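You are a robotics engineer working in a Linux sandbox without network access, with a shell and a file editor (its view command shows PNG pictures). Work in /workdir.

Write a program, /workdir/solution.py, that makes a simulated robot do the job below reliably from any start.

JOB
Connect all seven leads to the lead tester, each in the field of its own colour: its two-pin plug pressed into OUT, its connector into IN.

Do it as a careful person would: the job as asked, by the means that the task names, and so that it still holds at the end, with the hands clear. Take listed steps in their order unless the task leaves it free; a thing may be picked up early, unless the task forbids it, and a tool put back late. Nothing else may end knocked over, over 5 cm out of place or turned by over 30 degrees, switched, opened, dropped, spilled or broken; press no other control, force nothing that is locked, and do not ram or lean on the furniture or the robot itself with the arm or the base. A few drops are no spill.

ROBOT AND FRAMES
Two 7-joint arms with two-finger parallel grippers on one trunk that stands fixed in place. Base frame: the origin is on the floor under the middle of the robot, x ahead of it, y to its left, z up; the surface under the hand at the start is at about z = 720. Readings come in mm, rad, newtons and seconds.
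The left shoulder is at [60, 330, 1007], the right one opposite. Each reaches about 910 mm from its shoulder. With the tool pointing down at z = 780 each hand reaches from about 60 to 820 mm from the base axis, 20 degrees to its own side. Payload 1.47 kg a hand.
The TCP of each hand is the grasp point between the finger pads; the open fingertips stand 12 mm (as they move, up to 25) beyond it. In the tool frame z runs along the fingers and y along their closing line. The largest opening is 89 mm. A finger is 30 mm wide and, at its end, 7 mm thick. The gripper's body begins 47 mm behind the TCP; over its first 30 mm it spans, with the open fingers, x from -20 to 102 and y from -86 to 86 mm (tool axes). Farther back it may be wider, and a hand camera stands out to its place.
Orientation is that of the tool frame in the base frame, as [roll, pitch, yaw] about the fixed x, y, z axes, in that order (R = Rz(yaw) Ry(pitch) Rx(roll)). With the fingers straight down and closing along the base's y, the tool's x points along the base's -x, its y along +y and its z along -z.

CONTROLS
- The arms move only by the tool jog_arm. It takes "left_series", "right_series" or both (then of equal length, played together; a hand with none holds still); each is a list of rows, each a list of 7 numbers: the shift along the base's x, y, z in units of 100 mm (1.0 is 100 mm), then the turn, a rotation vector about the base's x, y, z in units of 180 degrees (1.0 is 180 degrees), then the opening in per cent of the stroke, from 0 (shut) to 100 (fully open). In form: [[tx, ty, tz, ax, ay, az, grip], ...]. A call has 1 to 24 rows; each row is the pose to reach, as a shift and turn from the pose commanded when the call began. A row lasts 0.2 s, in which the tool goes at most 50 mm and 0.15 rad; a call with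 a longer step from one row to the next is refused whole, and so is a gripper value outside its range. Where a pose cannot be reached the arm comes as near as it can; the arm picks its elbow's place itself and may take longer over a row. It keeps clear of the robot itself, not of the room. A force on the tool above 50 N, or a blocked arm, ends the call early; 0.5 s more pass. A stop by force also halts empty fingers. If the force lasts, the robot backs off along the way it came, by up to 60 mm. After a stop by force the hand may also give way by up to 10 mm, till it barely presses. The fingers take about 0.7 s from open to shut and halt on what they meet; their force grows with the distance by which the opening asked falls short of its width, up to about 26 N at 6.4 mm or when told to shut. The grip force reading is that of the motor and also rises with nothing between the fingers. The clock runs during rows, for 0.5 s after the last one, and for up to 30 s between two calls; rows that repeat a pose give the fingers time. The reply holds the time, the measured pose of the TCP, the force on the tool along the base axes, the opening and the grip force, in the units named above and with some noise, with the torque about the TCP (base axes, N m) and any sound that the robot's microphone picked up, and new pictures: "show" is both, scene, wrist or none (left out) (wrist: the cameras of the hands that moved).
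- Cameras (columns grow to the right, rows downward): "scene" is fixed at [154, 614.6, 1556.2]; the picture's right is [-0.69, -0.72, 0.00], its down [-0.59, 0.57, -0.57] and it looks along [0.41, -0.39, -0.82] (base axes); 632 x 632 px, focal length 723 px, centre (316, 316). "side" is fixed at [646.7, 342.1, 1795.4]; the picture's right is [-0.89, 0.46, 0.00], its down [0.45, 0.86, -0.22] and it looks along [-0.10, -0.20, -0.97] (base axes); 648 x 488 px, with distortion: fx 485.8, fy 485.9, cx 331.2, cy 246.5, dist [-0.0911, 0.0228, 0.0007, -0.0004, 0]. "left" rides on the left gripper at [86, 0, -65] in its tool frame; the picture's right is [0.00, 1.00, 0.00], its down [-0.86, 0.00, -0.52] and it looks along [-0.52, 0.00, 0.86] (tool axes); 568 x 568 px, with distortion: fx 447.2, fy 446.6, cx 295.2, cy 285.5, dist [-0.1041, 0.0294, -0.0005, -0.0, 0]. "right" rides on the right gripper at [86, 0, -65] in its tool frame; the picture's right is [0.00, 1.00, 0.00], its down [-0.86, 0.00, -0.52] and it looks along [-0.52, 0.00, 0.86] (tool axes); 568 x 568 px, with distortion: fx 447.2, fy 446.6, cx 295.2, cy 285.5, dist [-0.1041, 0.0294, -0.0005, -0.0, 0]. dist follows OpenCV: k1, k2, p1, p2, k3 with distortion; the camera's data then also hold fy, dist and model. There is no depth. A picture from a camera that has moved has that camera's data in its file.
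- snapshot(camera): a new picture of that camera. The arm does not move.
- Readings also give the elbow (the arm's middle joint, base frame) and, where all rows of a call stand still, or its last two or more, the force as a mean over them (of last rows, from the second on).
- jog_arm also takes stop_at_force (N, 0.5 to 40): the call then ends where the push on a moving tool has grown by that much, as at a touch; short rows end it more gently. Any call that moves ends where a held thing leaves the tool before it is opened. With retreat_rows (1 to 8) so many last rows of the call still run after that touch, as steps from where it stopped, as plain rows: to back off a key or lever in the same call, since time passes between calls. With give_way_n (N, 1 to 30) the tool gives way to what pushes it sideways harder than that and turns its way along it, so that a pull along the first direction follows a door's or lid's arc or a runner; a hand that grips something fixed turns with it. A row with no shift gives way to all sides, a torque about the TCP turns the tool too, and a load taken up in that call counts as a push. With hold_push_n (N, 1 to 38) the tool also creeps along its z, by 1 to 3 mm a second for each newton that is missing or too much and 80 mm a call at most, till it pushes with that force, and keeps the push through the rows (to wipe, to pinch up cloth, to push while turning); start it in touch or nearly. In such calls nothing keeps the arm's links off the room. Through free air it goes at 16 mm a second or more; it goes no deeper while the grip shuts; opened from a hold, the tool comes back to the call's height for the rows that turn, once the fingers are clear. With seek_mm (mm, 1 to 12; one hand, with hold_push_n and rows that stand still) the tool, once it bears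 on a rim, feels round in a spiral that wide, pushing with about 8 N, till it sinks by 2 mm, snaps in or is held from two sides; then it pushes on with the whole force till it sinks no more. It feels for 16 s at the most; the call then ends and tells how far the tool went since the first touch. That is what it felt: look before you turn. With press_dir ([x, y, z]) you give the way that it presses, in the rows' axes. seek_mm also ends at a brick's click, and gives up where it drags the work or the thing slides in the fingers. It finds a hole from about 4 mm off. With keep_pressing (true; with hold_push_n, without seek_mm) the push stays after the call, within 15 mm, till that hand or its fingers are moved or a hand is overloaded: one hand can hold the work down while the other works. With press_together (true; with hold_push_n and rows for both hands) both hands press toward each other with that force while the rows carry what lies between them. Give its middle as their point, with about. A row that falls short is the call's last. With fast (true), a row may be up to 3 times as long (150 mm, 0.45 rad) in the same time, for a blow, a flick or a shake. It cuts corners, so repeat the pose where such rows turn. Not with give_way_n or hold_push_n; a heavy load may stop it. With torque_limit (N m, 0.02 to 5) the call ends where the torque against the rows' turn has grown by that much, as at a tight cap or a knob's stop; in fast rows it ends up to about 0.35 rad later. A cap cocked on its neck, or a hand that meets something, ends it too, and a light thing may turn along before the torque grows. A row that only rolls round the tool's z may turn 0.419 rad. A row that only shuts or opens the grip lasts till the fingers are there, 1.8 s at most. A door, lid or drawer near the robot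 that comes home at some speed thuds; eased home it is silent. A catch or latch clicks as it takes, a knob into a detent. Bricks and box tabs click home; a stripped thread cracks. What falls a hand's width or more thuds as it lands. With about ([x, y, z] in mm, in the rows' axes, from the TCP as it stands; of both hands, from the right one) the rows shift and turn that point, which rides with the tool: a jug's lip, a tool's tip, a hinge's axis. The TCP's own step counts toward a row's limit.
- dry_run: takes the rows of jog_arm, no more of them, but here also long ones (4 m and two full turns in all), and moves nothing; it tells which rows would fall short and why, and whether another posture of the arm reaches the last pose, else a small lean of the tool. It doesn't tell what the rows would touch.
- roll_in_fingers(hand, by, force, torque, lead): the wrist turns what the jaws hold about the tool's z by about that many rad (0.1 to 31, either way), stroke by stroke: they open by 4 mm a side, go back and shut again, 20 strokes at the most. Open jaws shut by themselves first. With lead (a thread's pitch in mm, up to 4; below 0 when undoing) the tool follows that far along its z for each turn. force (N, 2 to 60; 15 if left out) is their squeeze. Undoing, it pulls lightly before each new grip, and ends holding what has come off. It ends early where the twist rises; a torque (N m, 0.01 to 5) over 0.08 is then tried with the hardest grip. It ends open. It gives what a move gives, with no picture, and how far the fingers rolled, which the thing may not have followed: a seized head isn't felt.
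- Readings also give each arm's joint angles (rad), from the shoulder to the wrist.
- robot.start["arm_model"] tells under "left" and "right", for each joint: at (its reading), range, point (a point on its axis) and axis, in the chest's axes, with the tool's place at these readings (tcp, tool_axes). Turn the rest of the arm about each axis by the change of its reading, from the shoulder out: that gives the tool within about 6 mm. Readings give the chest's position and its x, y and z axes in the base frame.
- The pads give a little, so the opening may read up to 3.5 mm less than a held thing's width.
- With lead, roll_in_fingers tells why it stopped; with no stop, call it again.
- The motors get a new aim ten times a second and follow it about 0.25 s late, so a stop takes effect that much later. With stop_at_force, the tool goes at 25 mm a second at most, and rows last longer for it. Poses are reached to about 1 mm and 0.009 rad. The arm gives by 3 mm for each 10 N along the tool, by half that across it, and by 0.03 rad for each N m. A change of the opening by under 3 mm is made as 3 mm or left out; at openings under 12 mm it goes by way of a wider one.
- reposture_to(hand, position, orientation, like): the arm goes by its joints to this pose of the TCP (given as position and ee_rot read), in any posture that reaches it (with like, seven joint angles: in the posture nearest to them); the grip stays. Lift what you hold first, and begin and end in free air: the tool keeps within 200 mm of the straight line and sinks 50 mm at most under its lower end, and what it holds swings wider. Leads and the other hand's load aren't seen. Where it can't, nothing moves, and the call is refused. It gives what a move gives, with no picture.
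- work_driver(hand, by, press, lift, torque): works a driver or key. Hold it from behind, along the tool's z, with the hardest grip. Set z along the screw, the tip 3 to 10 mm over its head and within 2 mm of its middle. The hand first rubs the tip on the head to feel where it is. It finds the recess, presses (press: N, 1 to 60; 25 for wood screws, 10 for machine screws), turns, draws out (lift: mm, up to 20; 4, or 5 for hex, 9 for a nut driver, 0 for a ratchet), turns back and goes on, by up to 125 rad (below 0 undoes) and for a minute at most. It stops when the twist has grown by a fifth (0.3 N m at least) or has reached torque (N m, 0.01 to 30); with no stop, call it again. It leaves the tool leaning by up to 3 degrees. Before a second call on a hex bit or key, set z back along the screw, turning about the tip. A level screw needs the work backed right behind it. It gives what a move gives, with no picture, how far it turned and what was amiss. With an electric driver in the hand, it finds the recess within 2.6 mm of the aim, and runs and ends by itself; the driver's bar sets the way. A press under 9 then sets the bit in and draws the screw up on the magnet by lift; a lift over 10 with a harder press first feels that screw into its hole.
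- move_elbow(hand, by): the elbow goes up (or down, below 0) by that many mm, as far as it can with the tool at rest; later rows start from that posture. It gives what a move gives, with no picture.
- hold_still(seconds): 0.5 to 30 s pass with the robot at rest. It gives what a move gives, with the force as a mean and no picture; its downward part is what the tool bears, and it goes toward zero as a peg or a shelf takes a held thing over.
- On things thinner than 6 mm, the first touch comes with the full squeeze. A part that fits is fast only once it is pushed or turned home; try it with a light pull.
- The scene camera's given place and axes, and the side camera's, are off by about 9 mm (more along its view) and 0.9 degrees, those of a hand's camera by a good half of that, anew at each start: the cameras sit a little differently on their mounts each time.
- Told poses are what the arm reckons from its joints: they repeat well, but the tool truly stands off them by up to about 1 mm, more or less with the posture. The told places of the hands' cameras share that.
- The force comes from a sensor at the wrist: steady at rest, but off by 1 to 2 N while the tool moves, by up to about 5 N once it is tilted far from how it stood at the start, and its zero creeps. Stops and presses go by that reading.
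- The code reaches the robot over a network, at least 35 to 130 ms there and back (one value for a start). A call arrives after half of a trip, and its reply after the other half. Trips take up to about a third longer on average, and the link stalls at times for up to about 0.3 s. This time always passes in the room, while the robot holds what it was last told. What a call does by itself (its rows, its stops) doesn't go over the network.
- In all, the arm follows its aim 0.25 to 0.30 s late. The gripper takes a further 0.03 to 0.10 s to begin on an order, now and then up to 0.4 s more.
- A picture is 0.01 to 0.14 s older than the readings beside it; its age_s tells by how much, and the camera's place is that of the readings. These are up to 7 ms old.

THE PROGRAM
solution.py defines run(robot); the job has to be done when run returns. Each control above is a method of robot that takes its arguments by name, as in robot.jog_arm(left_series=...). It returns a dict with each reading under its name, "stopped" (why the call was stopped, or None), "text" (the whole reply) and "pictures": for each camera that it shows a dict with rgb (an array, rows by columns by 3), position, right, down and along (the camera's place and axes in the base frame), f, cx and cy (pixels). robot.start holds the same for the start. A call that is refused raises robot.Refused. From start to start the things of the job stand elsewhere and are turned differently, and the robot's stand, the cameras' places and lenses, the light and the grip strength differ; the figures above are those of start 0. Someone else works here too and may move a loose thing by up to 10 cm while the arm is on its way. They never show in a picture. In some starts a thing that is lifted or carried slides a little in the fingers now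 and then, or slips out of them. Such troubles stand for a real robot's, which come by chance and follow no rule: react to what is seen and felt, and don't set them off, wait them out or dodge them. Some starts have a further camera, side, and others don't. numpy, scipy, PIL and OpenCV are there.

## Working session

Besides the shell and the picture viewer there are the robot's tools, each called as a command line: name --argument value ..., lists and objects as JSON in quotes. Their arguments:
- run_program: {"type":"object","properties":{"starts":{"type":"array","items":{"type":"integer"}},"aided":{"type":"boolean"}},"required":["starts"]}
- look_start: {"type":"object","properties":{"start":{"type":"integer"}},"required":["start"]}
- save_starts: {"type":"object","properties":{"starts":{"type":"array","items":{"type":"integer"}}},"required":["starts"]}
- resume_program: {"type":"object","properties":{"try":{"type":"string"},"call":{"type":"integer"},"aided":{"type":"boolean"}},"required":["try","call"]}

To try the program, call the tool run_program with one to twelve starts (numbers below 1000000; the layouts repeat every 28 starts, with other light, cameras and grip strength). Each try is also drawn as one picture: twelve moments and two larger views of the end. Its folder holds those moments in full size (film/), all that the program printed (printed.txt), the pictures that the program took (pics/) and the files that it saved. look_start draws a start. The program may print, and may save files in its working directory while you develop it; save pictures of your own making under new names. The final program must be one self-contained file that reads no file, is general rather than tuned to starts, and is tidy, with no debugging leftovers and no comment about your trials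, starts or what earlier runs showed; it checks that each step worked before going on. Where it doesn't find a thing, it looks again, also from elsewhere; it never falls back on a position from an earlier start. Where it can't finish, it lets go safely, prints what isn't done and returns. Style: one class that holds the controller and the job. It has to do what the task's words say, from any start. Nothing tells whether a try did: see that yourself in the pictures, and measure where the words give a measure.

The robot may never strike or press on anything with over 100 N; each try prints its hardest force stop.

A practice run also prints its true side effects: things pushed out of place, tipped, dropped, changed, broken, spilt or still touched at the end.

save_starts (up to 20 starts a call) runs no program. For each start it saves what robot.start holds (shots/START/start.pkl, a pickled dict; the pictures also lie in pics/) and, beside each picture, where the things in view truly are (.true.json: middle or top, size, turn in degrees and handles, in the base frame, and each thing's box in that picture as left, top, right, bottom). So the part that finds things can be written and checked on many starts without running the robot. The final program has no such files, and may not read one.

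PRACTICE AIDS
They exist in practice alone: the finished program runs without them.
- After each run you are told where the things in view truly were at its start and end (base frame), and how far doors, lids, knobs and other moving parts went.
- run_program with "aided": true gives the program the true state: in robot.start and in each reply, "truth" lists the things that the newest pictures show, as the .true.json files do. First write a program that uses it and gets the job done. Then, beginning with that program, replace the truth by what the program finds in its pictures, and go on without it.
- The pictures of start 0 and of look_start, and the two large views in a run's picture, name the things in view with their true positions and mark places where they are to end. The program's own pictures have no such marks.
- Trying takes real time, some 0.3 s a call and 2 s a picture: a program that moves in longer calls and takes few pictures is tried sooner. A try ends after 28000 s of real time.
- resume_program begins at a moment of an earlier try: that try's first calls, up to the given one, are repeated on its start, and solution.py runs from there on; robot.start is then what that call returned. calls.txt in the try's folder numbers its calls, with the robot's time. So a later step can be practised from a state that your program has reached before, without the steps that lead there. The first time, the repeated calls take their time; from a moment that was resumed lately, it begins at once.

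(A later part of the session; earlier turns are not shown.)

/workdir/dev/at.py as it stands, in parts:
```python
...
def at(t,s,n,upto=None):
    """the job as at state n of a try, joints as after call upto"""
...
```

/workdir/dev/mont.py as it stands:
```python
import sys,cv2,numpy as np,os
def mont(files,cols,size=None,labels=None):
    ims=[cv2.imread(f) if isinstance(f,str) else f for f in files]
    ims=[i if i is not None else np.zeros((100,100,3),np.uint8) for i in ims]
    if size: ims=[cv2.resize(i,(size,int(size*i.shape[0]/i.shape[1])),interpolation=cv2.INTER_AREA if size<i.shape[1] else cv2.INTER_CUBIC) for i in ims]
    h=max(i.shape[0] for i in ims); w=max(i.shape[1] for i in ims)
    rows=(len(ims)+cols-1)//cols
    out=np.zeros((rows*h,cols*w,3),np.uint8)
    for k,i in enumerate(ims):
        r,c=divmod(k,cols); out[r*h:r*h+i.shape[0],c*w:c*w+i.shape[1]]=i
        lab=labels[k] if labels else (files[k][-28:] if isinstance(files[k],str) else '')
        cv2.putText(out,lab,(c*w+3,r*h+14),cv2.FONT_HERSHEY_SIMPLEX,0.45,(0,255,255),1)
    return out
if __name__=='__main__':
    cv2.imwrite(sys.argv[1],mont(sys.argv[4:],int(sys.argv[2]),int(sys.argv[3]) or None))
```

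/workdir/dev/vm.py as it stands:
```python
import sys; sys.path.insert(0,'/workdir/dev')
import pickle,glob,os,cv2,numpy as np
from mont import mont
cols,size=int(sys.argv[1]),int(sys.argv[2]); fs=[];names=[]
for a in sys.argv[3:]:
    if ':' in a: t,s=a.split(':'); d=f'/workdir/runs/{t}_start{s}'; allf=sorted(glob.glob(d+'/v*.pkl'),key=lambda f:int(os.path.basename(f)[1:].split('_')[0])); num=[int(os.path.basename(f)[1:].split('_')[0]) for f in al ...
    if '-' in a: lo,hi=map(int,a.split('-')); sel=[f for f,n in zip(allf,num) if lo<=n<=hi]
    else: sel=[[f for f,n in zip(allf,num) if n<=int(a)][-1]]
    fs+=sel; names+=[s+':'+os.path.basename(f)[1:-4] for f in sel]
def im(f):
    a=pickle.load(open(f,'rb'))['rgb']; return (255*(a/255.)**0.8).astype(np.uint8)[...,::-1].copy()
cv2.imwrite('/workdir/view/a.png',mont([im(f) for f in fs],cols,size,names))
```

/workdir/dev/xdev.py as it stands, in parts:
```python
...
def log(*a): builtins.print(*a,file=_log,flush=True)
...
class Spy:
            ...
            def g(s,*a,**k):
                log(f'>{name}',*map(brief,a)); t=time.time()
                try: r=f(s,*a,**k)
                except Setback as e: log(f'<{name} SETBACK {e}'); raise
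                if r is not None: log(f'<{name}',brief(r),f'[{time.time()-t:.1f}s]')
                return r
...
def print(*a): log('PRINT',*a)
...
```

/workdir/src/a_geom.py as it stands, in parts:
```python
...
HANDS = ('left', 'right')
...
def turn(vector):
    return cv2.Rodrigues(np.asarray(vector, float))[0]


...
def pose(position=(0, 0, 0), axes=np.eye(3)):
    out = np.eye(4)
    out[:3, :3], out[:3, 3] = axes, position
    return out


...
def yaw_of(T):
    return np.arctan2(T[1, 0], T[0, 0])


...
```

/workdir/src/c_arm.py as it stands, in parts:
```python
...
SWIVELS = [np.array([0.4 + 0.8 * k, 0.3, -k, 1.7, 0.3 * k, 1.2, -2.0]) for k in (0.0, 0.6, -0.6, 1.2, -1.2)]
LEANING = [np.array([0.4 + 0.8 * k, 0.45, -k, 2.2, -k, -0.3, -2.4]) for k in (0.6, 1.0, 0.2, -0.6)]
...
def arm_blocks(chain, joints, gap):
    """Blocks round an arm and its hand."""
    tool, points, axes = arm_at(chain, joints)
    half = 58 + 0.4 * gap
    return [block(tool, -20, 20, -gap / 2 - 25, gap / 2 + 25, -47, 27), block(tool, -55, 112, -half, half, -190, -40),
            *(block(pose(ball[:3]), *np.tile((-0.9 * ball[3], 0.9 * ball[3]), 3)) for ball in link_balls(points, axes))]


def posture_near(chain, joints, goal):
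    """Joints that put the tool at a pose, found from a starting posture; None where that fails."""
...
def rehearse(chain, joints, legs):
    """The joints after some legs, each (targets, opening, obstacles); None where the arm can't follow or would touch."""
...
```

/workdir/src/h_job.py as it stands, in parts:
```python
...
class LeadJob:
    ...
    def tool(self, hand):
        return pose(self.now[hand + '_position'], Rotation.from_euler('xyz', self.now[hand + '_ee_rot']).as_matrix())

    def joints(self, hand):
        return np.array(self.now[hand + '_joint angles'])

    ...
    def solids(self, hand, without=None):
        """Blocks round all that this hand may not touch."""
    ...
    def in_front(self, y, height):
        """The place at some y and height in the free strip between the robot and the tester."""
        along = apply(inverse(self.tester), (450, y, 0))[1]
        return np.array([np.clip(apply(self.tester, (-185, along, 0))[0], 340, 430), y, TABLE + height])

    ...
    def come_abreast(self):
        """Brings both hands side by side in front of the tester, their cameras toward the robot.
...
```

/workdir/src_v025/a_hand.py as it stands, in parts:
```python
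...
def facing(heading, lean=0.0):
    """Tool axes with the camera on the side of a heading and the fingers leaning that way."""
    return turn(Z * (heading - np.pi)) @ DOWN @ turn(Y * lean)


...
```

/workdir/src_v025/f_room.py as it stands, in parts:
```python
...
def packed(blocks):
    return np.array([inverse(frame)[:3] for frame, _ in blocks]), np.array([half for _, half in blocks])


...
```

run_program --starts '[0,1,3,4]' --aided true

```text
start 0: the program ran to its end; ended at 1394 s after 826 calls; force stops 0; side effects: none; picture: runs/027_start0/film.png
truly, at the start (base frame, mm): black lead middle [629.0, -224.0, 723.0]; black lead plug middle [604.0, -115.0, 727.0], turned 0.0 degrees; black lead connector middle [656.0, -117.0, 727.0], turned 0.0 degrees; red lead middle [720.0, 462.0, 723.0]; red lead plug middle [767.0, 360.0, 727.0], turned -142.0 degrees; red lead connector middle [806.0, 393.0, 727.0], turned -142.0 degrees; white lead middle [477.0, -208.0, 723.0]; white lead plug middle [449.0, -100.0, 727.0], turned 1.0 degrees; white lead connector middle [501.0, -101.0, 727.0], turned 1.0 degrees; blue lead middle [368.0, 503.0, 723.0]; blue lead plug middle [403.0, 397.0, 727.0], turned -148.0 degrees; blue lead connector middle [447.0, 426.0, 727.0], turned -148.0 degrees; brown lead middle [802.0, 78.0, 723.0]; brown lead plug middle [758.0, 181.0, 727.0], turned 10.0 degrees; brown lead connector middle [809.0, 188.0, 727.0], turned 10.0 degrees; green lead middle [695.0, 386.0, 723.0]
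truly, at the end (base frame, mm): black lead middle [629.0, -224.0, 723.0]; black lead plug middle [604.0, -115.0, 727.0], turned 0.0 degrees; black lead connector middle [656.0, -117.0, 727.0], turned 0.0 degrees; red lead middle [720.0, 462.0, 723.0]; red lead plug middle [767.0, 360.0, 727.0], turned -142.0 degrees; red lead connector middle [806.0, 393.0, 727.0], turned -142.0 degrees; white lead middle [433.0, 216.0, 728.0]; white lead plug middle [349.0, 153.0, 730.0], turned -177.0 degrees; white lead connector middle [395.0, 325.0, 733.0], turned -19.0 degrees; blue lead middle [535.0, 126.0, 805.0]; blue lead plug middle [581.0, 145.0, 785.0], turned 100.0 degrees; blue lead connector middle [525.0, 136.0, 787.0], turned 100.0 degrees; brown lead middle [459.0, 86.0, 732.0]; brown lead plug middle [473.0, -27.0, 732.0], turned -61.0 degrees; brown lead connector middle [339.0, 111.0, 728.0], turned 42.0 degrees; green lead middle [550.0, 30.0, 819.0]

start 1: the program ran to its end; ended at 1260 s after 695 calls; force stops 1, the hardest at 50 N; side effects: none; picture: runs/027_start1/film.png
truly, at the start (base frame, mm): black lead middle [721.0, -104.0, 723.0]; black lead plug middle [715.0, -4.0, 727.0], turned 5.0 degrees; black lead connector middle [767.0, -1.0, 727.0], turned 5.0 degrees; red lead middle [796.0, 397.0, 723.0]; red lead plug middle [804.0, 285.0, 727.0], turned -163.0 degrees; red lead connector middle [853.0, 302.0, 727.0], turned -163.0 degrees; white lead middle [460.0, -197.0, 723.0]; white lead plug middle [388.0, -112.0, 727.0], turned 27.0 degrees; white lead connector middle [436.0, -90.0, 727.0], turned 27.0 degrees; blue lead middle [562.0, 534.0, 723.0]; blue lead plug middle [496.0, 444.0, 727.0], turned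 157.0 degrees; blue lead connector middle [545.0, 425.0, 727.0], turned 157.0 degrees; brown lead middle [715.0, 179.0, 723.0]; brown lead plug middle [676.0, 284.0, 727.0], turned 7.0 degrees; brown lead connector middle [728.0, 288.0, 727.0], turned 7.0 degrees; green lead middle [670.0, 510.0, 723.0]
truly, at the end (base frame, mm): black lead middle [379.0, 104.0, 745.0]; black lead plug middle [396.0, 186.0, 735.0], turned 87.0 degrees; black lead connector middle [329.0, 181.0, 737.0], turned 107.0 degrees; red lead middle [500.0, 230.0, 816.0]; red lead plug middle [530.0, 258.0, 785.0], turned 102.0 degrees; red lead connector middle [475.0, 247.0, 787.0], turned 101.0 degrees; white lead middle [565.0, 198.0, 843.0]; white lead plug middle [540.0, 211.0, 785.0], turned 102.0 degrees; white lead connector middle [485.0, 199.0, 787.0], turned 101.0 degrees; blue lead middle [509.0, 125.0, 803.0]; blue lead plug middle [549.0, 164.0, 785.0], turned 102.0 degrees; blue lead connector middle [495.0, 153.0, 787.0], turned 100.0 degrees; brown lead middle [560.0, 86.0, 814.0]; brown lead plug middle [559.0, 117.0, 786.0], turned 102.0 degrees; brown lead connector middle [504.0, 106.0, 787.0], turned 101.0 degrees; green lead middle [541.0, 31.0, 804.0]

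start 3: the program ran to its end; ended at 1519 s after 804 calls; force stops 0; side effects: red lead connector is still touched; picture: runs/027_start3/film.png
truly, at the start (base frame, mm): black lead middle [680.0, -324.0, 723.0]; black lead plug middle [654.0, -215.0, 727.0], turned 0.0 degrees; black lead connector middle [706.0, -217.0, 727.0], turned 0.0 degrees; red lead middle [878.0, 385.0, 723.0]; red lead plug middle [830.0, 283.0, 727.0], turned 168.0 degrees; red lead connector middle [881.0, 274.0, 727.0], turned 168.0 degrees; white lead middle [488.0, -241.0, 723.0]; white lead plug middle [493.0, -129.0, 727.0], turned -16.0 degrees; white lead connector middle [543.0, -146.0, 727.0], turned -16.0 degrees; blue lead middle [530.0, 419.0, 723.0]; blue lead plug middle [502.0, 311.0, 727.0], turned 178.0 degrees; blue lead connector middle [554.0, 312.0, 727.0], turned 178.0 degrees; brown lead middle [750.0, 73.0, 723.0]; brown lead plug middle [753.0, 185.0, 727.0], turned -15.0 degrees; brown lead connector middle [803.0, 170.0, 727.0], turned -15.0 degrees; green lead middle [736.0, 374.0, 723.0]
truly, at the end (base frame, mm): black lead middle [680.0, -324.0, 723.0]; black lead plug middle [654.0, -215.0, 727.0], turned 0.0 degrees; black lead connector middle [706.0, -217.0, 727.0], turned 0.0 degrees; red lead middle [432.0, -48.0, 982.0]; red lead plug middle [435.0, -63.0, 807.0], turned 91.0 degrees; red lead connector middle [379.0, -60.0, 1076.0], turned 47.0 degrees; white lead middle [672.0, 66.0, 873.0]; white lead plug middle [670.0, 84.0, 785.0], turned 89.0 degrees; white lead connector middle [614.0, 85.0, 787.0], turned 88.0 degrees; blue lead middle [633.0, 2.0, 801.0]; blue lead plug middle [669.0, 35.0, 785.0],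 turned 89.0 degrees; blue lead connector middle [613.0, 36.0, 788.0], turned 89.0 degrees; brown lead middle [374.0, 6.0, 740.0]; brown lead plug middle [431.0, -60.0, 729.0], turned 169.0 degrees; brown lead connector middle [379.0, 105.0, 732.0], turned 35.0 degrees; green lead middle [620.0, -69.0, 805.0]

start 4: the program ran to its end; ended at 1530 s after 786 calls; force stops 0; side effects: none; picture: runs/027_start4/film.png
truly, at the start (base frame, mm): black lead middle [630.0, -374.0, 723.0]; black lead plug middle [604.0, -265.0, 727.0], turned 0.0 degrees; black lead connector middle [656.0, -267.0, 727.0], turned 0.0 degrees; red lead middle [767.0, 304.0, 723.0]; red lead plug middle [789.0, 194.0, 727.0], turned -155.0 degrees; red lead connector middle [835.0, 217.0, 727.0], turned -155.0 degrees; white lead middle [432.0, -352.0, 723.0]; white lead plug middle [393.0, -248.0, 727.0], turned 7.0 degrees; white lead connector middle [445.0, -243.0, 727.0], turned 7.0 degrees; blue lead middle [424.0, 304.0, 723.0]; blue lead plug middle [430.0, 192.0, 727.0], turned -164.0 degrees; blue lead connector middle [479.0, 209.0, 727.0], turned -164.0 degrees; brown lead middle [829.0, -133.0, 723.0]; brown lead plug middle [784.0, -30.0, 727.0], turned 10.0 degrees; brown lead connector middle [836.0, -23.0, 727.0], turned 10.0 degrees; green lead middle [550.0, 344.0, 723.0]
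truly, at the end (base frame, mm): black lead middle [623.0, 123.0, 871.0]; black lead plug middle [614.0, 139.0, 785.0], turned 103.0 degrees; black lead connector middle [559.0, 127.0, 787.0], turned 101.0 degrees; red lead middle [597.0, 60.0, 814.0]; red lead plug middle [625.0, 92.0, 785.0], turned 103.0 degrees; red lead connector middle [570.0, 80.0, 787.0], turned 101.0 degrees; white lead middle [661.0, 35.0, 840.0]; white lead plug middle [635.0, 46.0, 785.0], turned 103.0 degrees; white lead connector middle [580.0, 33.0, 787.0], turned 102.0 degrees; blue lead middle [604.0, -41.0, 802.0]; blue lead plug middle [646.0, -1.0, 785.0], turned 103.0 degrees; blue lead connector middle [591.0, -14.0, 787.0], turned 103.0 degrees; brown lead middle [675.0, -39.0, 811.0]; brown lead plug middle [656.0, -48.0, 785.0], turned 103.0 degrees; brown lead connector middle [602.0, -60.0, 787.0], turned -78.0 degrees; green lead middle [634.0, -131.0, 808.0]
```

```bash
cd /workdir; W=2600 python dev/sum.py 027
```

```text
027_start0 sim 1391 real 950 825 calls  | grey@39 Lp~ ^ppp downL ^++ | green@201 Lp ^p <nosnap 258> shift plough++ | brown@286 Lp~ ^ downL ^pppp [390:its hanging end cannot be got at] ^ppp [432:its hanging end cannot be got at] AFRESH downR Rc ^pppp [508:its hanging end cannot be got at] ^ppp [548:its hanging end cannot be got at] AFRESH downR Rc ^ppp [612:its hanging end cannot be got at] ^p [626:its hanging end cannot be got at] AFRESH downR | blue@640 Lp ^p++ | white@708 Rc [715:it does not lie as it seemed to] Lp~ [722:row 1 (left hand): the force on the tool changed by as much ] AFRESH loc Rc~ ^ downR ^ [799:the hands are in each other's way] [799:the hands are in each other's way] AFRESH downR [799:the hands are in each other's way] downL END [('brown',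 'plug'), ('brown', 'connector'), ('white', 'plug'), ('white', 'connector'), ('red', 'plug'), ('red', 'connector'), ('black', 'plug'), ('black', 'connector')] 

027_start1 sim 1260 real 884 695 calls  | grey@39 Rc~ ^ downR ^ppp++ | green@167 Lp ^p++ | brown@238 Lp ^++ | blue@294 Lp ^p++ | white@363 Rc ^++ | red@424 Lp ^p++ | black@489 Rp ^pppp [544:its hanging end cannot be got at] ^ppp [572:its hanging end cannot be got at] AFRESH downR Lc [588:it is not where it was] AFRESH loc Lc ^p [657:the hands are in each other's way] [657:the hands are in each other's way] AFRESH downR [657:the hands are in each other's way] downL <669 thud stops s> Lc~ [683:it does not lie as it seemed to] AFRESH INSPECT END [('black', 'plug'), ('black', 'connector')] 

027_start3 sim 1519 real 1018 803 calls  | grey@37 Rp~ ^p downR ^p [109:its hanging end cannot be got at] ^p [120:its hanging end cannot be got at] AFRESH downL Rc ^pp [172:its hanging end cannot be got at] ^p [184:its hanging end cannot be got at] AFRESH downR Rc ^p [247:row 20 (right hand): the force on the tool changed by as muc] [251:row 20 (right hand): the force on the tool changed by as muc] AFRESH downR downL | green@273 Lp ^p++ | brown@344 Lc~ ^ downL ^pp [415:its hanging end cannot be got at] ^p [430:its hanging end cannot be got at] AFRESH downR Lp ^ppp [491:its hanging end cannot be got at] ^p [506:its hanging end cannot be got at] AFRESH downL Lp ^ppp [560:its hanging end cannot be got at] ^p [575:its hanging end cannot be got at] AFRESH downL | blue@587 Lp ^p++ | white@656 Rc ^ <nosnap 695> shift++ | red@712 Lp~ ^p downL ^pp [803:its hanging end cannot be got at] END [('grey', 'plug'), ('grey', 'connector'), ('brown', 'plug'), ('brown', 'connector'), ('red', 'plug'), ('red', 'connector'), ('black', 'plug'), ('black',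 'connector')] 

027_start4 sim 1530 real 1111 786 calls  | grey@36 Rc~ ^ downR ^ [106:the hands are in each other's way] [106:the hands are in each other's way] AFRESH downR [106:the hands are in each other's way] downL Lp ^++ | green@185 Lp ^p++ | brown@255 Lp~ ^ppp downL ^p++ | blue@457 Lp ^p <nosnap 511> plough <nosnap 521> <521 pop> plough <nosnap 531> plough <nosnap 540> [542:it does not go in] downL Lp++ | white@586 Rc ^++ | red@643 Lp ^p++ | black@711 Rc ^++ INSPECT END [('grey', 'connector')] 
```

```bash
cd /workdir; for s in 0 1 3 4; do echo "== $s"; python - <<E
import re
n=0
for l in open('/workdir/runs/027_start$s/log.txt'):
    m=re.match(r'\s+#(\d+) ',l)
    if m: n=int(m[1])
    if l.startswith('>advance'): c=l.split()[1]
    if l.startswith('>see_hanging'): k=l.split(',')[1][0]
    m=re.match(r'<see_hanging \(<\[(.*?)\] x=\[(.*?)\] z=\[(.*?)\]',l)
    if m:
        import numpy as np
        p,x,z=(np.array(list(map(float,g.split()))) for g in m.groups())
        print(f"{n}{c[:2]}{k}:t{np.degrees(np.arctan2(np.hypot(*x[:2]),-x[2])):.0f}a{np.degrees(np.arctan2(x[1],x[0])):.0f}z{np.degrees(np.arctan2(z[1],z[0]))%180:.0f}h{p[2]-720:.0f}",end=' ')
    if l.startswith('>close_in'): print('OK |',end=' ')
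    if l.startswith('PRINT') and 'got at' in l: print('FAIL |',end=' ')
print()
E
done
```

```text
== 0
55grc:t5a-117z74h106 95grc:t55a21z138h31 108grc:t8a4z64h54 121grc:t6a-34z23h85 OK | 170grp:t9a60z140h74 OK | 226grc:t15a99z15h88 239grc:t16a88z177h86 OK | 312brc:t6a-63z26h56 OK | 351brp:t33a168z29h88 367brp:t33a-62z157h84 376brp:t33a-63z159h85 385brp:t33a-64z159h86 FAIL | 402brp:t32a24z62h81 417brp:t33a-27z12h86 430brp:t34a-27z12h86 FAIL | 469brp:t30a173z31h83 485brp:t31a-56z161h85 498brp:t31a-59z163h84 507brp:t31a-58z162h86 FAIL | 522brp:t31a16z52h87 537brp:t31a17z56h86 546brp:t29a17z54h86 FAIL | 584brp:t29a176z33h84 596brp:t31a-52z165h84 609brp:t31a-55z166h84 FAIL | 624brp:t31a-55z166h84 FAIL | 662blc:t7a31z135h94 675blc:t6a100z3h86 OK | 761whp:t4a39z168h44 OK | 793whc:t39a-141z10h96 OK | 
== 1
69grp:t3a53z172h49 OK | 104grc:t46a-152z158h100 117grc:t46a-84z53h84 126grc:t46a-88z51h86 135grc:t46a-89z49h85 OK | 192grc:t7a39z133h94 205grc:t7a85z1h84 OK | 264brc:t7a-42z42h92 OK | 317blc:t7a31z135h86 330blc:t7a90z6h85 OK | 388whp:t3a37z162h73 OK | 445rec:t7a48z145h90 458rec:t7a85z5h84 OK | 510blc:t23a-95z171h108 519blc:t22a-93z168h108 532blc:t21a-62z156h64 542blc:t20a122z52h82 FAIL | 552blc:t23a-100z158h85 561blc:t23a-97z156h85 570blc:t24a-13z75h84 FAIL | 622blp:t36a-161z50h95 651blp:t36a-1z30h86 OK | 
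== 3
59grc:t7a-52z38h77 72grc:t7a-70z168h84 OK | 107grp:t55a145z94h116 FAIL | 118grp:t55a145z93h116 FAIL | 154grp:t48a157z108h94 170grp:t50a-34z92h90 FAIL | 182grp:t50a-34z91h90 FAIL | 217grp:t46a141z95h107 231grp:t46a19z150h87 OK | 298grc:t6a37z136h93 311grc:t7a105z10h85 OK | 366brp:t4a63z3h41 OK | 400brc:t18a-114z128h121 413brc:t40a-104z115h87 FAIL | 428brc:t40a-104z114h87 FAIL | 461brc:t21a-125z117h124 476brc:t39a-65z155h88 489brc:t38a-65z154h88 FAIL | 504brc:t38a-65z153h88 FAIL | 536brc:t23a-125z115h124 549brc:t38a-63z157h88 558brc:t38a-63z157h88 FAIL | 573brc:t38a-62z156h88 FAIL | 608blc:t5a32z134h95 621blc:t7a110z5h86 OK | 677whp:t3a63z163h70 OK | 738rec:t4a40z139h50 751rec:t6a112z12h86 OK | 785rep:t36a179z56h98 801rep:t38a-47z13h88 FAIL | 
== 4
68grp:t3a53z170h46 OK | 100grc:t32a-150z5h96 OK | 146grc:t29a-154z0h92 OK | 210grc:t5a27z135h95 223grc:t6a90z3h86 OK | 277brc:t6a-53z76h112 317brc:t21a-46z139h24 346brc:t8a62z4h34 361brc:t6a68z9h75 OK | 405brp:t24a-93z165h103 418brp:t24a-65z12h85 OK | 479blc:t7a29z135h96 492blc:t6a90z2h86 OK | 611whp:t3a45z163h73 OK | 666rec:t5a32z146h91 679rec:t6a96z6h86 OK | 740blp:t3a45z163h74 OK | 
```

```bash
cd /workdir; python dev/sg.py 027 0 122 150; echo; echo; python dev/sg.py 027 0 313 336; echo; echo;  python dev/sg.py 027 1 70 92; echo; echo;  python dev/sg.py 027 4 69 92
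```

```text
 122r(302,22,909) 123LOOKr
polished 3 [411.7 57.5 805.1] x=[12 -5 -99] z=[-94 -31 -10] 124r(351,44,862)g50.7 125r(394,54,823) 126r(395,53,823)g21.3 127r(395,53,823)
>put_down left 128l(400,110,1020)g29.1 129l(400,110,929) 130repr(430,-110,930) 131repr(430,-109,930) 132l(349,150,914) 133l(349,150,774) 134l(348,150,754) «row 3 (left hand): touch» 135l(349,150,754)g38.5 136l(332,141,806) 137l(292,211,979) 138l(292,211,980)
>look_closely grey [349.8 150.2 729.4] 139l(347,240,904) 140LOOKl
fits 1 () pfit(like=0.90 score=1046 [363.8 168.7 727.5] x=[-62 79 0] z=[0 0 100]) pfit(like=0.89 score=1059 [363.7 168.8 727.5] x=[-62 79 0] z=[0 0 100])
>catch left 141l(346,240,1036) 142repl(203,418,1121) 143r(440,-63,1160) 144r(484,-60,1115) 145repl(329,-41,1027) 146l(329,-41,995)


 313r(274,8,887)F1,-1,-3 314LOOKr P[465,61,1098] y-89 t90 C[376,42,779] y108 t6 inhand l [-3 0 1];
polished 3 [375.3 43.6 777.8] x=[8 -8 -99] z=[-94 -34 -5] 315r(316,29,836)F1,-1,-3g50.7 316r(360,40,796)F1,-1,-3 317r(359,40,796)F1,-2,-3g21.3 318r(359,40,796)F1,-1,-3
>put_down left 319l(404,74,1094)g28.3 320l(403,87,1073) 321l(401,110,930) 322repr(430,-109,930) 323repr(430,-109,930) 324repr(430,-109,930) 325l(349,150,769) 326l(349,150,745) «row 3 (left hand): touch» 327l(349,150,745)g37.7 328l(348,150,801)g37.2 329l(309,220,979) 330l(309,220,979)
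>look_closely brown [346.2 148.1 726.8] 331l(309,221,1012) 332repl(338,248,1038) 333l(338,248,896) 334LOOKl P[375,176,731] y171 t94 C[407,-64,796] y74 t47 inhand r [-1 0 0];
fits 1 () pfit(like=0.88 score=1061 [377.2 174.9 727.5] x=[21 98 0] z=[0 0 100]) pfit(like=0.85 score=1069 [377.2 175. 727.5] x=[21 98 0] z=[0 0 100])
>catch left 335l(338,247,1038) 336repl(203,418,1121)


 70l(287,-42,885) 71LOOKl
polished 3 [390.5 -51. 768.1] x=[3 5 -100] z=[-99 13 -2] 72l(334,-48,833)g58.0 73l(376,-50,789) 74l(376,-50,789)g28.1 75l(376,-50,789)
>put_down right 76l(376,-50,789) 77l(376,8,812) 78l(376,111,929) 79l(324,264,826) 80l(324,265,820) 81r(342,50,757)g21.6 «row 3 (right hand): touch» 82r(342,50,757)g30.4 83r(362,49,809) 84r(322,-21,980) 85r(322,-21,979)
>look_closely grey [328.4 51. 728.1] 86r(349,-62,887) 87LOOKr
fits 1 () cfit(like=0.85 score=736 [332.6 46. 732.] x=[-95 -14 27] z=[-13 99 3]) cfit(like=0.84 score=736 [332.6 45.9 732.2] x=[-95 -14 28] z=[-15 99 1])
>catch right 88r(348,-62,1039) 89repr(202,-417,1121) 90l(372,180,1160) 91l(441,60,1115) 92repl(441,59,1114)


 69l(307,-43,881) 70LOOKl
polished 3 [409.7 -54.6 765.7] x=[3 5 -100] z=[-99 17 -2] 71l(353,-48,830)g58.0 72l(395,-53,787) 73l(395,-53,787)g27.9 74l(395,-53,787)
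>put_down right 75l(395,-53,787) 76l(407,1,808) 77l(429,110,930) 78repl(429,110,929) 79repl(429,110,929) 80l(408,145,820) 81r(385,-70,746)g20.8 «row 3 (right hand): touch» 82r(385,-69,746)g30.0 83r(384,-71,801) 84r(344,-141,980) 85r(344,-141,980)
>look_closely grey [383.2 -69.1 727.4] 86r(393,-178,890) 87LOOKr
fits 1 () cfit(like=0.80 score=768 [404. -81.2 727.] x=[-25 -97 0] z=[0 0 100]) cfit(like=0.80 score=759 [404. -81.2 727.] x=[-25 -97 0] z=[0 0 100])
>catch right 88r(393,-178,1038) 89repr(203,-418,1121) 90l(440,110,1160) 91l(485,60,1115) 92repr(330,41,1027)
```

```bash
cd /workdir; cat dev/fake.py; cat dev/d28.py; cat dev/at.py; cat dev/why.py
```

```text
"""Kinematic stand-in for the robot, with perception replaced by known poses."""
import sys; sys.path.insert(0,'/workdir/dev')
import os,pickle,glob,time,traceback
for f in sorted(glob.glob('/workdir/src/[a-m]*.py')): exec(compile(open(f).read(),f,'exec'))
np.set_printoptions(precision=1,suppress=True,linewidth=200)
class Fake:
    class Refused(Exception): pass
    def __init__(s,start):
        s.start=start; s.ch={h:arm_chain(start,h) for h in HANDS}; s.q={h:PARKED.copy() for h in HANDS}; s.gap={h:OPEN for h in HANDS}
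        s.width={h:0 for h in HANDS}; s.start=dict(start,**s.state()); s.n=0; s.trouble=[]
    def state(s,text=''):
        r={'stopped':None,'text':text}
        for h in HANDS:
            T=arm_at(s.ch[h],s.q[h])[0]
            r.update({h+'_position':T[:3,3],h+'_ee_rot':Rotation.from_matrix(T[:3,:3]).as_euler('xyz'),h+'_joint angles':s.q[h].tolist(),h+'_finger_gap':s.gap[h],h+'_ft_force':[0,0,0]})
        return r
    def jog_arm(s,**k):
        s.n+=1
        for h in HANDS:
            T=arm_at(s.ch[h],s.q[h])[0]
            for r in k.get(h+'_series',[]):
                r=np.array(r); g=pose(T[:3,3]+r[:3]*100,turn(r[3:6]*np.pi)@T[:3,:3])
                s.q[h],at,_=follow(s.ch[h],s.q[h],g); s.gap[h]=r[6]*OPEN/100 if r[6] else s.width[h]
                if not is_near(at,g,3,0.03): s.trouble.append((s.n,h,g[:3,3].round(),s.q[h].round(2).tolist())); break
        return s.state('heard: snap')
    def reposture_to(s,hand,position,orientation,like):
        s.n+=1; s.q[hand]=np.array(like); return s.state()
    def move_elbow(s,hand,by):
        q=posture_near(s.ch[hand],SWIVELS[0],arm_at(s.ch[hand],s.q[hand])[0])
        if q is not None: s.q[hand]=q
        return s.state()
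    def hold_still(s,seconds): return s.state()
class Dry(LeadJob):
    def look(s,hand): return {'hand':hand}
    def aim(s,plan):
        s.visit(plan['hand'],way_in(plan['pick'],70),plan['legs']); s.loose.pop(plan['end']); return plan['pick']
    def grip(s,hold): s.robot.width[hold['hand']]=hold['width']; LeadJob.grip(s,hold); s.txt+=f" {hold['hand'][0].upper()}{hold['end'][1][0]}{'' if hold['seating'] else '~'}"
    def check_tester(s): pass
    def sights(s,*a,**k): return []
    def wait_till_still(s,hand): pass
    def look_closely(s,colour,place): s.loose[s.last[0]]=s.last[1]
    def set_down(s,hand):
        h=s.held[hand]; p=s.tool(hand)@inverse(h['grip']); s.last=(h['end'],flat_pose(p[0,3],p[1,3],TABLE+LYING[h['end'][1]],yaw_of(p))); s.txt+=f" lay{p[:2,3].round().astype(int)}{np.degrees(yaw_of(p)):.0f}"; LeadJob.set_down(s,hand)
    def glide(s,hand,t):
        r=LeadJob.glide(s,hand,t); s.txt+=(' g'+hand[0])*r*bool(os.environ.get('F')); return r
    def present(s,*a): s.txt+=' p'; LeadJob.present(s,*a)
    def locate(s,colour):
        s.txt+=' loc'
        for k,(e,g) in enumerate(zip(s.free_ends(colour),(0,150))):
            p=s.guesses.get(colour,np.array([400,0,0])); s.loose[e]=flat_pose(p[0],p[1]-np.sign(p[1])*-g,TABLE+LYING[e[1]],np.pi-2*k)
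    def put_down(s,hand): s.txt+=' down'+hand[0].upper(); LeadJob.put_down(s,hand)
    def pull_out(s,end): s.txt+=' pull'; LeadJob.pull_out(s,end)
    def attempt(s,step,*a):
        WHY.clear()
        try: step(*a)
        except Setback as e:
            s.txt+=f' [{e}]'+''.join('\n     '+w[:190] for w in [w for w in WHY if w!='ok'][:V])+'\n'*bool(V); return False
        return True
V=int(os.environ.get('V',0))
def polished(s,k,p): return p
def best_fits(*a):
    s=JOB; A=[h for h in s.held][0]; T=s.tool(A); p=T@inverse(s.held[A]['grip']); d=unit(-p[:3,0]*(1,1,0))
    n=turn(Z*s.offset)@d
    return [{'likeness':1,'pose':pose(T[:3,3]+d*60-310*Z,np.c_[-Z,np.cross(n,-Z),n])}]
def dry(d,n):
    st=pickle.load(open(f"/workdir/shots/{int(d.split('start')[1])%28}/start.pkl",'rb'))
    j=Dry(Fake(st)); S=pickle.load(open(f'/workdir/runs/{d}/state{n:03d}.pkl','rb'))
    for k in ('tester','room','loose','tester_known'): setattr(j,k,S[k])
    j.offset=0; return j
def play(j,offsets=(0,0.7,-0.7,0.3)):
    global JOB; JOB=j; out=[]
    for i,c in enumerate(FIELDS):
        j.offset=offsets[i%len(offsets)]; j.txt=c; t=time.time()
        j.connect(c)
        if j.free_ends(c): j.txt+=' FAILED'; j.seated|={(c,k) for k in PIECES}
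        if j.robot.trouble: j.txt+=f' TROUBLE {j.robot.trouble[0]}'; j.robot.trouble=[]
        out.append(j.txt+(f' {time.time()-t:.0f}s' if time.time()-t>6 else ''))
    return ' | '.join(out)
exec(open('/workdir/dev/why.py').read())
if __name__=='__main__':
    for d,n in (('016_start0',36),('016_start1',37),('016_start2',37),('016_start3',37)): print(d,play(dry(d,n)))
# dry run over layouts: d28.py [layouts...]   env C=colours, V=n
exec(open('/workdir/dev/fake.py').read().split("if __name__")[0])
LAY=pickle.load(open('/workdir/dev/layouts.pkl','rb')); TES=pickle.load(open('/workdir/dev/testers.pkl','rb'))
def lay(n):
    j=Dry(Fake(pickle.load(open(f'/workdir/shots/{n}/start.pkl','rb')))); j.tester=TES[n]; j.tester_known=True; j.loose=dict(LAY[n])
    j.room=walls(max(575,max(p[1,3] for p in j.loose.values())+150)); j.offset=0; return j
def one(n):
    global JOB
    JOB=j=lay(n); out=[]
    for i,c in enumerate(FIELDS):
        j.offset=(0,0.7,-0.7,0.3)[(i+n)%4]; j.txt=c[:3]; t=time.time()
        if (c,'plug') not in j.loose: j.txt=''
        elif c in os.environ.get('C',c):
            for _ in range(9):
                if not j.free_ends(c) or not j.attempt(j.advance,c): break
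            if j.free_ends(c): j.txt+=' FAILED'
        else: j.txt=''
        if j.free_ends(c): j.seated|={(c,k) for k in PIECES}; j.held={}; j.robot.q={h:PARKED.copy() for h in HANDS}; j.openings={h:OPEN for h in HANDS}; j.robot.gap=dict(j.openings); j.now=j.robot.state(); [j.loose.pop((c,k),0) for k in PIECES]
        if j.robot.trouble: j.txt+=f' TROUBLE {j.robot.trouble[0]}'; j.robot.trouble=[]
        import re
        x=re.sub(r' p\b| lay\[.*?\]-?\d+','',j.txt) if not os.environ.get('F') else j.txt
        if x and (os.environ.get('F') or not re.fullmatch(r'... (Lp Rc|Rc Lp)',x)): out.append(x.replace('the hands ','')+(f' {time.time()-t:.0f}s' if time.time()-t>6 else ''))
    return f'{n}: '+' | '.join(out)
if __name__=='__main__':
    from multiprocessing import Pool
    for r in Pool(2).imap(one,list(map(int,sys.argv[1:])) or range(28)): print(r,flush=True)
exec(open('/workdir/dev/fake.py').read().split("if __name__")[0])
import re
def at(t,s,n,upto=None):
    """the job as at state n of a try, joints as after call upto"""
    d=f'/workdir/runs/{t}_start{s}'; st=pickle.load(open(f"/workdir/shots/{s%28}/start.pkl",'rb'))
    j=Dry(Fake(st)); vars(j).update(pickle.load(open(f'{d}/state{n:03d}.pkl','rb'))); j.txt=''
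    for l in open(d+'/log.txt'):
        m=re.match(r'\s+#(\d+) \w+ (\w) n=.* gap=(\S+) q=(\[.*?\])',l)
        if m and int(m[1])<=(upto or n):
            h={'l':'left','r':'right'}[m[2]]; j.robot.q[h]=np.array(eval(m[4])); j.robot.gap[h]=j.robot.width[h]=float(m[3])
    j.now=j.robot.state(); return j
WHY=[]
def rehearse(chain, joints, legs):
    at = arm_at(chain, joints)[0]
    for li,(targets, gap, obstacles) in enumerate(legs):
        for si,goal in enumerate(steps(at, targets)):
            before, most = joints, 0.1 + np.dot(distance(at, goal), (1 / 120, 2.5))
            joints, at, links = follow(chain, joints, goal)
            if not has_arrived(chain, joints, at, goal): WHY.append(f'leg{li}.{si} reach {goal[:3,3].round()} q={joints.round(2).tolist()} err={np.abs(at-goal)[:3].max():.1f}'); return None
            if np.abs(joints - before).max() > min(most,0.5): WHY.append(f'leg{li}.{si} jump {goal[:3,3].round()} q={joints.round(2).tolist()}'); return None
            balls=np.vstack([hand_at(goal, gap), link_balls(*links)])
            if clearance(balls, obstacles) < 0:
                k=int(np.argmin([clearance(balls,(obstacles[0][i:i+1],obstacles[1][i:i+1])) for i in range(len(obstacles[0]))]))
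                b=int(np.argmin([clearance(balls[i:i+1],(obstacles[0][k:k+1],obstacles[1][k:k+1])) for i in range(len(balls))]))
                F=obstacles[0][k]; WHY.append(f'leg{li}.{si} touch {goal[:3,3].round()} block{k} at {(-F[:,:3].T@F[:,3]).round()} half {obstacles[1][k].round()} ball{b}/{len(balls)} {balls[b].round()} by {clearance(balls, obstacles):.1f}'); return None
    WHY.append('ok')
    return joints
```

```bash
cd /workdir; cat > /tmp/t.py <<'E'
exec(open('/workdir/dev/at.py').read())
for s,n in ((0,799),(1,657),(4,106)):
    j=at('027',s,n); WHY.clear()
    print(s,n,{h:(j.tool(h)[:3,3].round(),j.tool(h)[:3,2].round(2).tolist(),round(yaw_of(j.tool(h)),2),j.joints(h).round(2).tolist()) for h in HANDS})
    try: j.come_abreast(); print('ok')
    except Setback: print('\n'.join('   '+w[:200] for w in WHY if w!='ok'))
E
python /tmp/t.py; python dev/sg.py 027 0 351 378
```

```text
0 799 {'left': (array([ 464.,   60., 1114.]), [0.0, -0.0, -1.0], np.float64(-0.0), [0.39, 0.04, 0.21, 1.57, -0.01, 1.53, 0.59]), 'right': (array([395., 115., 838.]), [0.48, -0.12, -0.87], np.float64(-2.71), [0.75, 0.42, 0.36, 1.96, -0.91, 0.86, -1.79])}
   leg0.0 touch [395. 115. 838.] block25 at [ 431.  123. 1204.] half [84. 69. 75.] ball249/251 [ 319.   76. 1085.   52.] by -2.5
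   leg0.0 touch [395. 115. 888.] block25 at [ 429.  124. 1254.] half [84. 69. 75.] ball249/251 [ 312.   71. 1132.   52.] by -0.8
   leg0.0 touch [ 465.  158. 1070.] block47 at [ 326.   59. 1087.] half [47. 47. 47.] ball222/251 [ 367.  111. 1130.    6.] by -0.7
   leg0.0 touch [407.  40. 876.] block25 at [ 423.  165. 1213.] half [84. 69. 75.] ball240/251 [ 328.   69. 1108.   50.] by -3.0
1 657 {'left': (array([ 312.,  156., 1104.]), [-0.01, -0.0, -1.0], np.float64(2.69), [-0.17, -0.69, 0.5, 2.15, 0.31, 1.62, 2.94]), 'right': (array([365., 156., 819.]), [0.87, 0.12, -0.48], np.float64(-2.43), [0.64, 0.62, 0.72, 2.1, -1.84, 1.25, -1.0])}
   leg0.0 reach [ 410.  191. 1086.] q=[-0.3, -0.41, 0.54, 2.04, 0.21, 1.47, 3.02] err=0.0
   leg0.0 reach [ 410.  191. 1136.] q=[-0.31, -0.38, 0.52, 1.87, 0.19, 1.61, 3.03] err=0.0
   leg0.0 reach [ 445.  206. 1074.] q=[-0.33, -0.3, 0.54, 1.99, 0.16, 1.42, 3.01] err=0.0
   leg0.0 reach [ 445.  246. 1117.] q=[-1.0, -0.52, 0.89, 1.87, 0.4, 1.62, 3.05] err=0.1
4 106 {'left': (array([ 485.,   61., 1115.]), [0.0, -0.0, -1.0], np.float64(-0.0), [0.37, 0.11, 0.21, 1.49, -0.02, 1.54, 0.58]), 'right': (array([423., 116., 837.]), [0.53, -0.1, -0.84], np.float64(-2.83), [0.73, 0.45, 0.35, 1.94, -1.0, 0.84, -1.63])}
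   leg0.0 touch [423. 101. 838.] block25 at [ 438.  140. 1198.] half [84. 69. 75.] ball249/251 [ 342.   58. 1083.   52.] by -0.8
   leg0.0 touch [424.  71. 880.] block25 at [ 433.  134. 1233.] half [84. 69. 75.] ball249/251 [ 347.   19. 1124.   52.] by -2.8
   leg0.0 touch [426.  25. 842.] block25 at [ 446.  135. 1179.] half [84. 69. 75.] ball240/251 [ 347.   50. 1075.   50.] by -3.1
   leg0.0 touch [426.  10. 870.] block25 at [ 441.  153. 1204.] half [84. 69. 75.] ball240/251 [ 356.   34. 1105.   50.] by -4.5
 351LOOKl P[434,-106,809] y-70 t33 C[486,-60,1091] y-90 t47 inhand r [-1 0 0];
fits 2 ('hanging',) pfit(like=0.84 score=1476 [433.7 -106.1 808.] x=[-52 11 -85] z=[79 43 -43]) pfit(like=0.83 score=1483 [433.7 -106.1 808.] x=[-52 11 -85] z=[79 44 -43]
polished 2 [433.2 -106.1 808.3] x=[-54 11 -84] z=[79 43 -45]
<see_hanging (<[433.2 -106.1 808.3] x=[-54 11 -84] z=[79 43 -45]>,(s,s)) [9.6s]
>present left (brown,plug) <[433.2 -106.1 808.3] x=[-54 11 -84] z=[79 43 -45]> 352r(368,-49,1113)g20.8 353r(362,-59,1112) 354l(329,-41,995) 355repl(259,-42,1032) 356l(260,-42,967) 366LOOKr P[428,-70,805] y58 t33 C[361,-57,1088] y39 t47 inhand r [-1 0 0]; 367LOOKl
fits 2 ('hanging',) pfit(like=0.84 score=1308 [428.3 -70. 804.4] x=[24 -49 -84] z=[-84 33 -43]) pfit(like=0.84 score=1315 [428. -70.1 804.6] x=[23 -49 -84] z=[-85 32 -42]
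polished 2 [428.3 -70.3 804.4] x=[26 -48 -84] z=[-82 34 -45]
<see_hanging (<[428.3 -70.3 804.4] x=[26 -48 -84] z=[-82 34 -45]>,(s,s)) [8.8s]
>present left (brown,plug) <[428.3 -70.3 804.4] x=[26 -48 -84] z=[-82 34 -45]> 368r(366,-83,1112)g21.3 369l(260,-42,966) 375LOOKr P[428,-70,805] y58 t33 C[363,-82,1088] y69 t47 inhand r [0 0 0]; 376LOOKl
fits 2 ('hanging',) pfit(like=0.81 score=1344 [426.4 -69.8 805.7] x=[23 -49 -84] z=[85 -32 42])
polished 2 [427.4 -70.1 805.] x=[25 -49 -84] z=[84 -33 44]
<see_hanging (<[427.4 -70.1 805.] x=[25 -49 -84] z=[84 -33 44]>,(s,s)) [4.6s]
>present left (brown,plug) <[427.4 -70.1 805.] x=[25 -49 -84] z=[84 -33 44]> 377r(381,-101,1112) 378l(287,-42,992)
```

```bash
cd /workdir; python dev/vm.py 4 400 027:0 351 367 793 027:1 104 135 510 027:3 107 400 413 027:4 100 405 418
```

```text
(no output)
```

View /workdir/view/a.png

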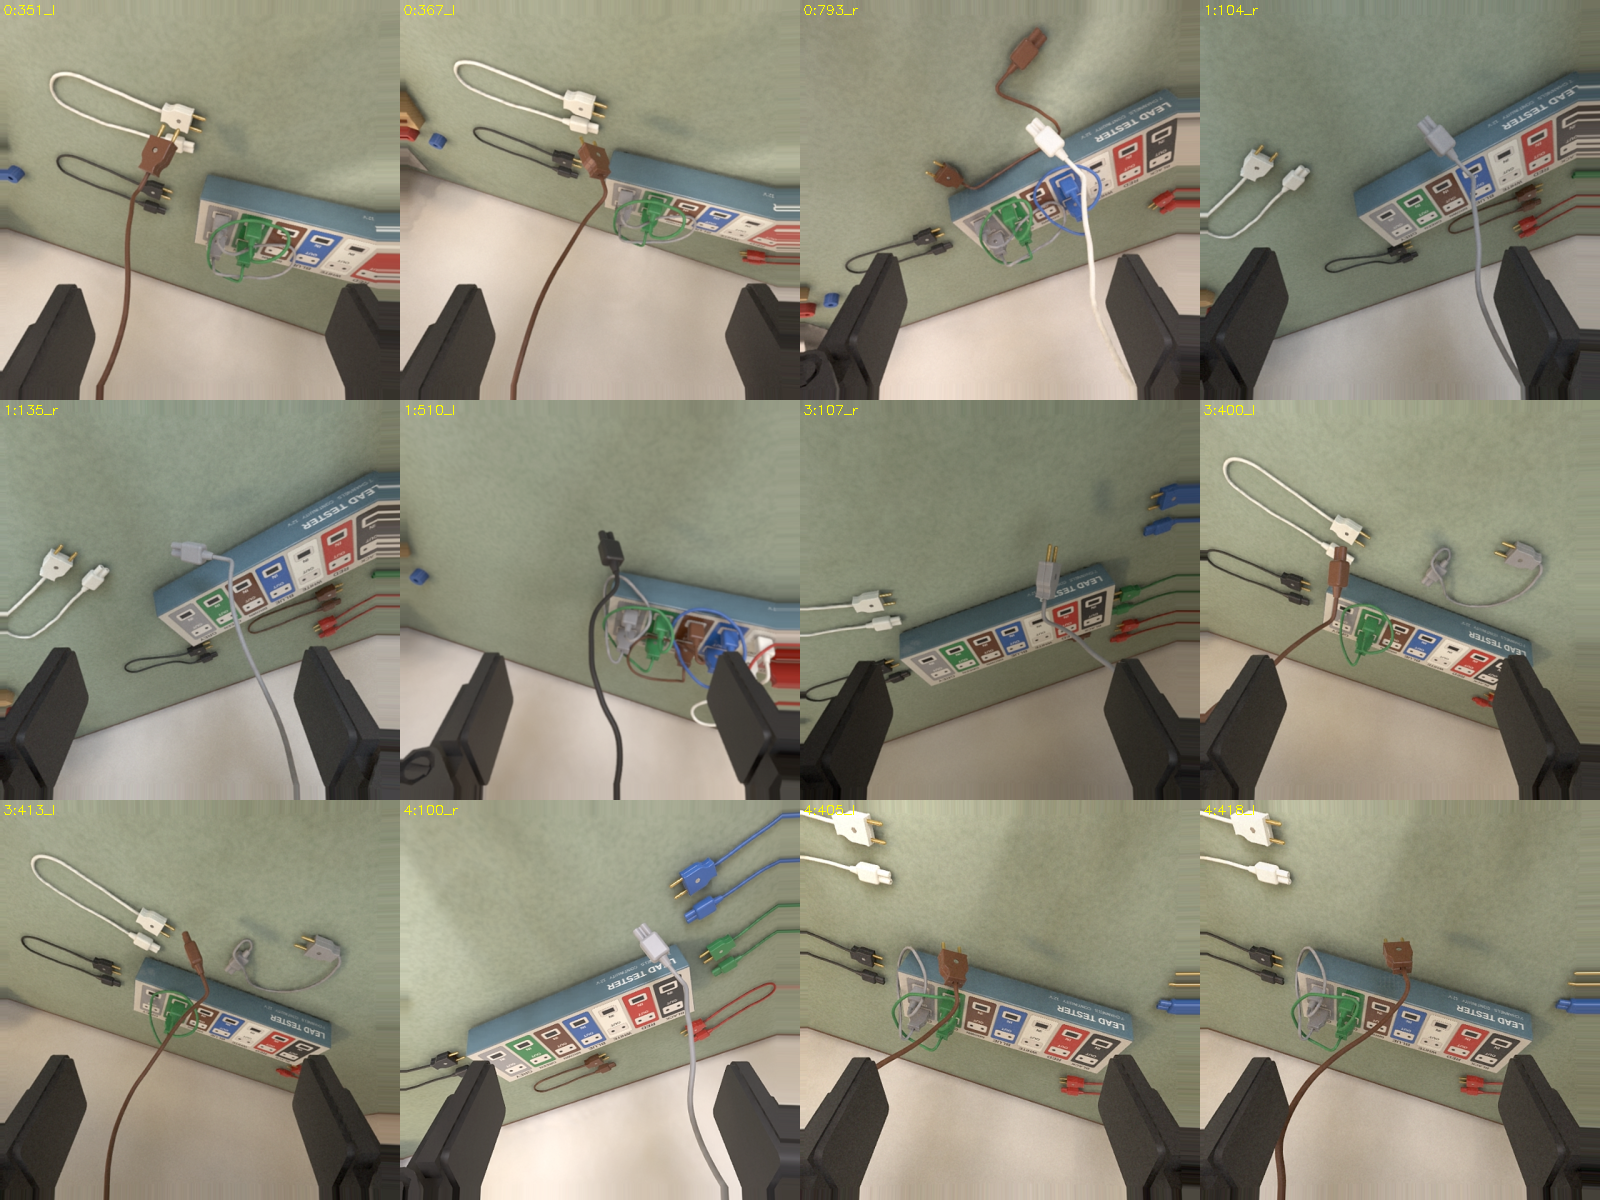

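```bash
cd /workdir; cat > /tmp/t.py <<'E'
exec(open('/workdir/dev/at.py').read())
import sys
j=at('027',0,351 if 0 else 334)
hand='left'; holder='right'; ch=j.chains[hand]; j.loose={}
def tool(b,e,r):
    # fingers point along bearing b at elevation e below level, camera underneath
    return facing(b+np.pi,-(np.pi/2-e))@turn(Z*r)
A=tool(0,np.radians(60),0); print(A.round(2))
for h in (85,170):
  for y in (-60,0):
    place=j.in_front(y,h); blocks=list(j.solids(None))
    for hd in (0,2.85,-1.5):
        q=posture_near(j.chains[holder],SWIVELS[0],pose(place+(-55*np.cos(hd)*-1,55*np.sin(hd),310),facing(hd)))
        if q is not None: blocks+=arm_blocks(j.chains[holder],q,28)
    ob=packed(blocks); print('h',h,'y',y,place.round())
    for b in (30,0,-30,-60,-90,-120):
        row=f'b{b:4d} '
        for e in (75,60,45,30,15,0):
            row+=f' e{e}:'
            for r in (-60,-30,0,30,60):
                T=pose(place+15*Z,tool(*np.radians((b,e,r)))); way=[T@pose(-k*Z) for k in (130,60,0)]; ok=0
                for seed in SWIVELS+LEANING:
                    q=posture_near(ch,seed,way[0])
                    if q is not None and rehearse(ch,q,[(way,55,ob)]) is not None: ok+=1
                row+=str(ok) if ok else '.'
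        print(row,flush=True)
E
time python /tmp/t.py
```

```text
[[-0.9  0.   0.5]
 [ 0.   1.   0. ]
 [-0.5  0.  -0.9]]
h 85 y -60 [429. -60. 805.]
b  30  e75:..... e60:..... e45:12211 e30:11111 e15:..... e0:.....
b   0  e75:..... e60:..... e45:.11.1 e30:23432 e15:32212 e0:1...1
b -30  e75:..... e60:..... e45:2.111 e30:23445 e15:.1335 e0:1...2
b -60  e75:..... e60:111.3 e45:13412 e30:66455 e15:75456 e0:2....
b -90  e75:..... e60:23562 e45:76985 e30:68867 e15:564.. e0:4....
b-120  e75:..... e60:35411 e45:778.5 e30:89... e15:..... e0:.....
h 85 y 0 [419.   0. 805.]
b  30  e75:..... e60:..... e45:..... e30:11... e15:1.... e0:.....
b   0  e75:..... e60:..... e45:..1.. e30:22332 e15:13232 e0:.....
b -30  e75:..... e60:..... e45:1..1. e30:..333 e15:.1333 e0:.....
b -60  e75:..... e60:..1.3 e45:221.1 e30:63456 e15:67635 e0:1....
b -90  e75:..... e60:21552 e45:55874 e30:76645 e15:342.. e0:3....
b-120  e75:..... e60:4551. e45:888.. e30:78... e15:..... e0:.....
h 170 y -60 [429. -60. 890.]
b  30  e75:..... e60:..... e45:21111 e30:..... e15:..... e0:.....
b   0  e75:..... e60:..... e45:34344 e30:44444 e15:33443 e0:32222
b -30  e75:..... e60:..... e45:22342 e30:22444 e15:43445 e0:.2333
b -60  e75:..... e60:51567 e45:33533 e30:77737 e15:87477 e0:64425
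b -90  e75:..... e60:74975 e45:86896 e30:77967 e15:79969 e0:99489
b-120  e75:..... e60:66722 e45:89896 e30:79986 e15:89865 e0:777.4
h 170 y 0 [419.   0. 890.]
b  30  e75:..... e60:..... e45:..... e30:..... e15:21111 e0:1.111
b   0  e75:..... e60:..... e45:34464 e30:33443 e15:13334 e0:13323
b -30  e75:..... e60:..... e45:.3442 e30:42356 e15:12522 e0:.....
b -60  e75:..... e60:71554 e45:34432 e30:97737 e15:62233 e0:65711
b -90  e75:..... e60:24462 e45:97886 e30:57637 e15:77769 e0:77468
b-120  e75:..... e60:56411 e45:88885 e30:97985 e15:88764 e0:87444
real	0m58.802s
user	0m57.048s
sys	0m0.147s
```

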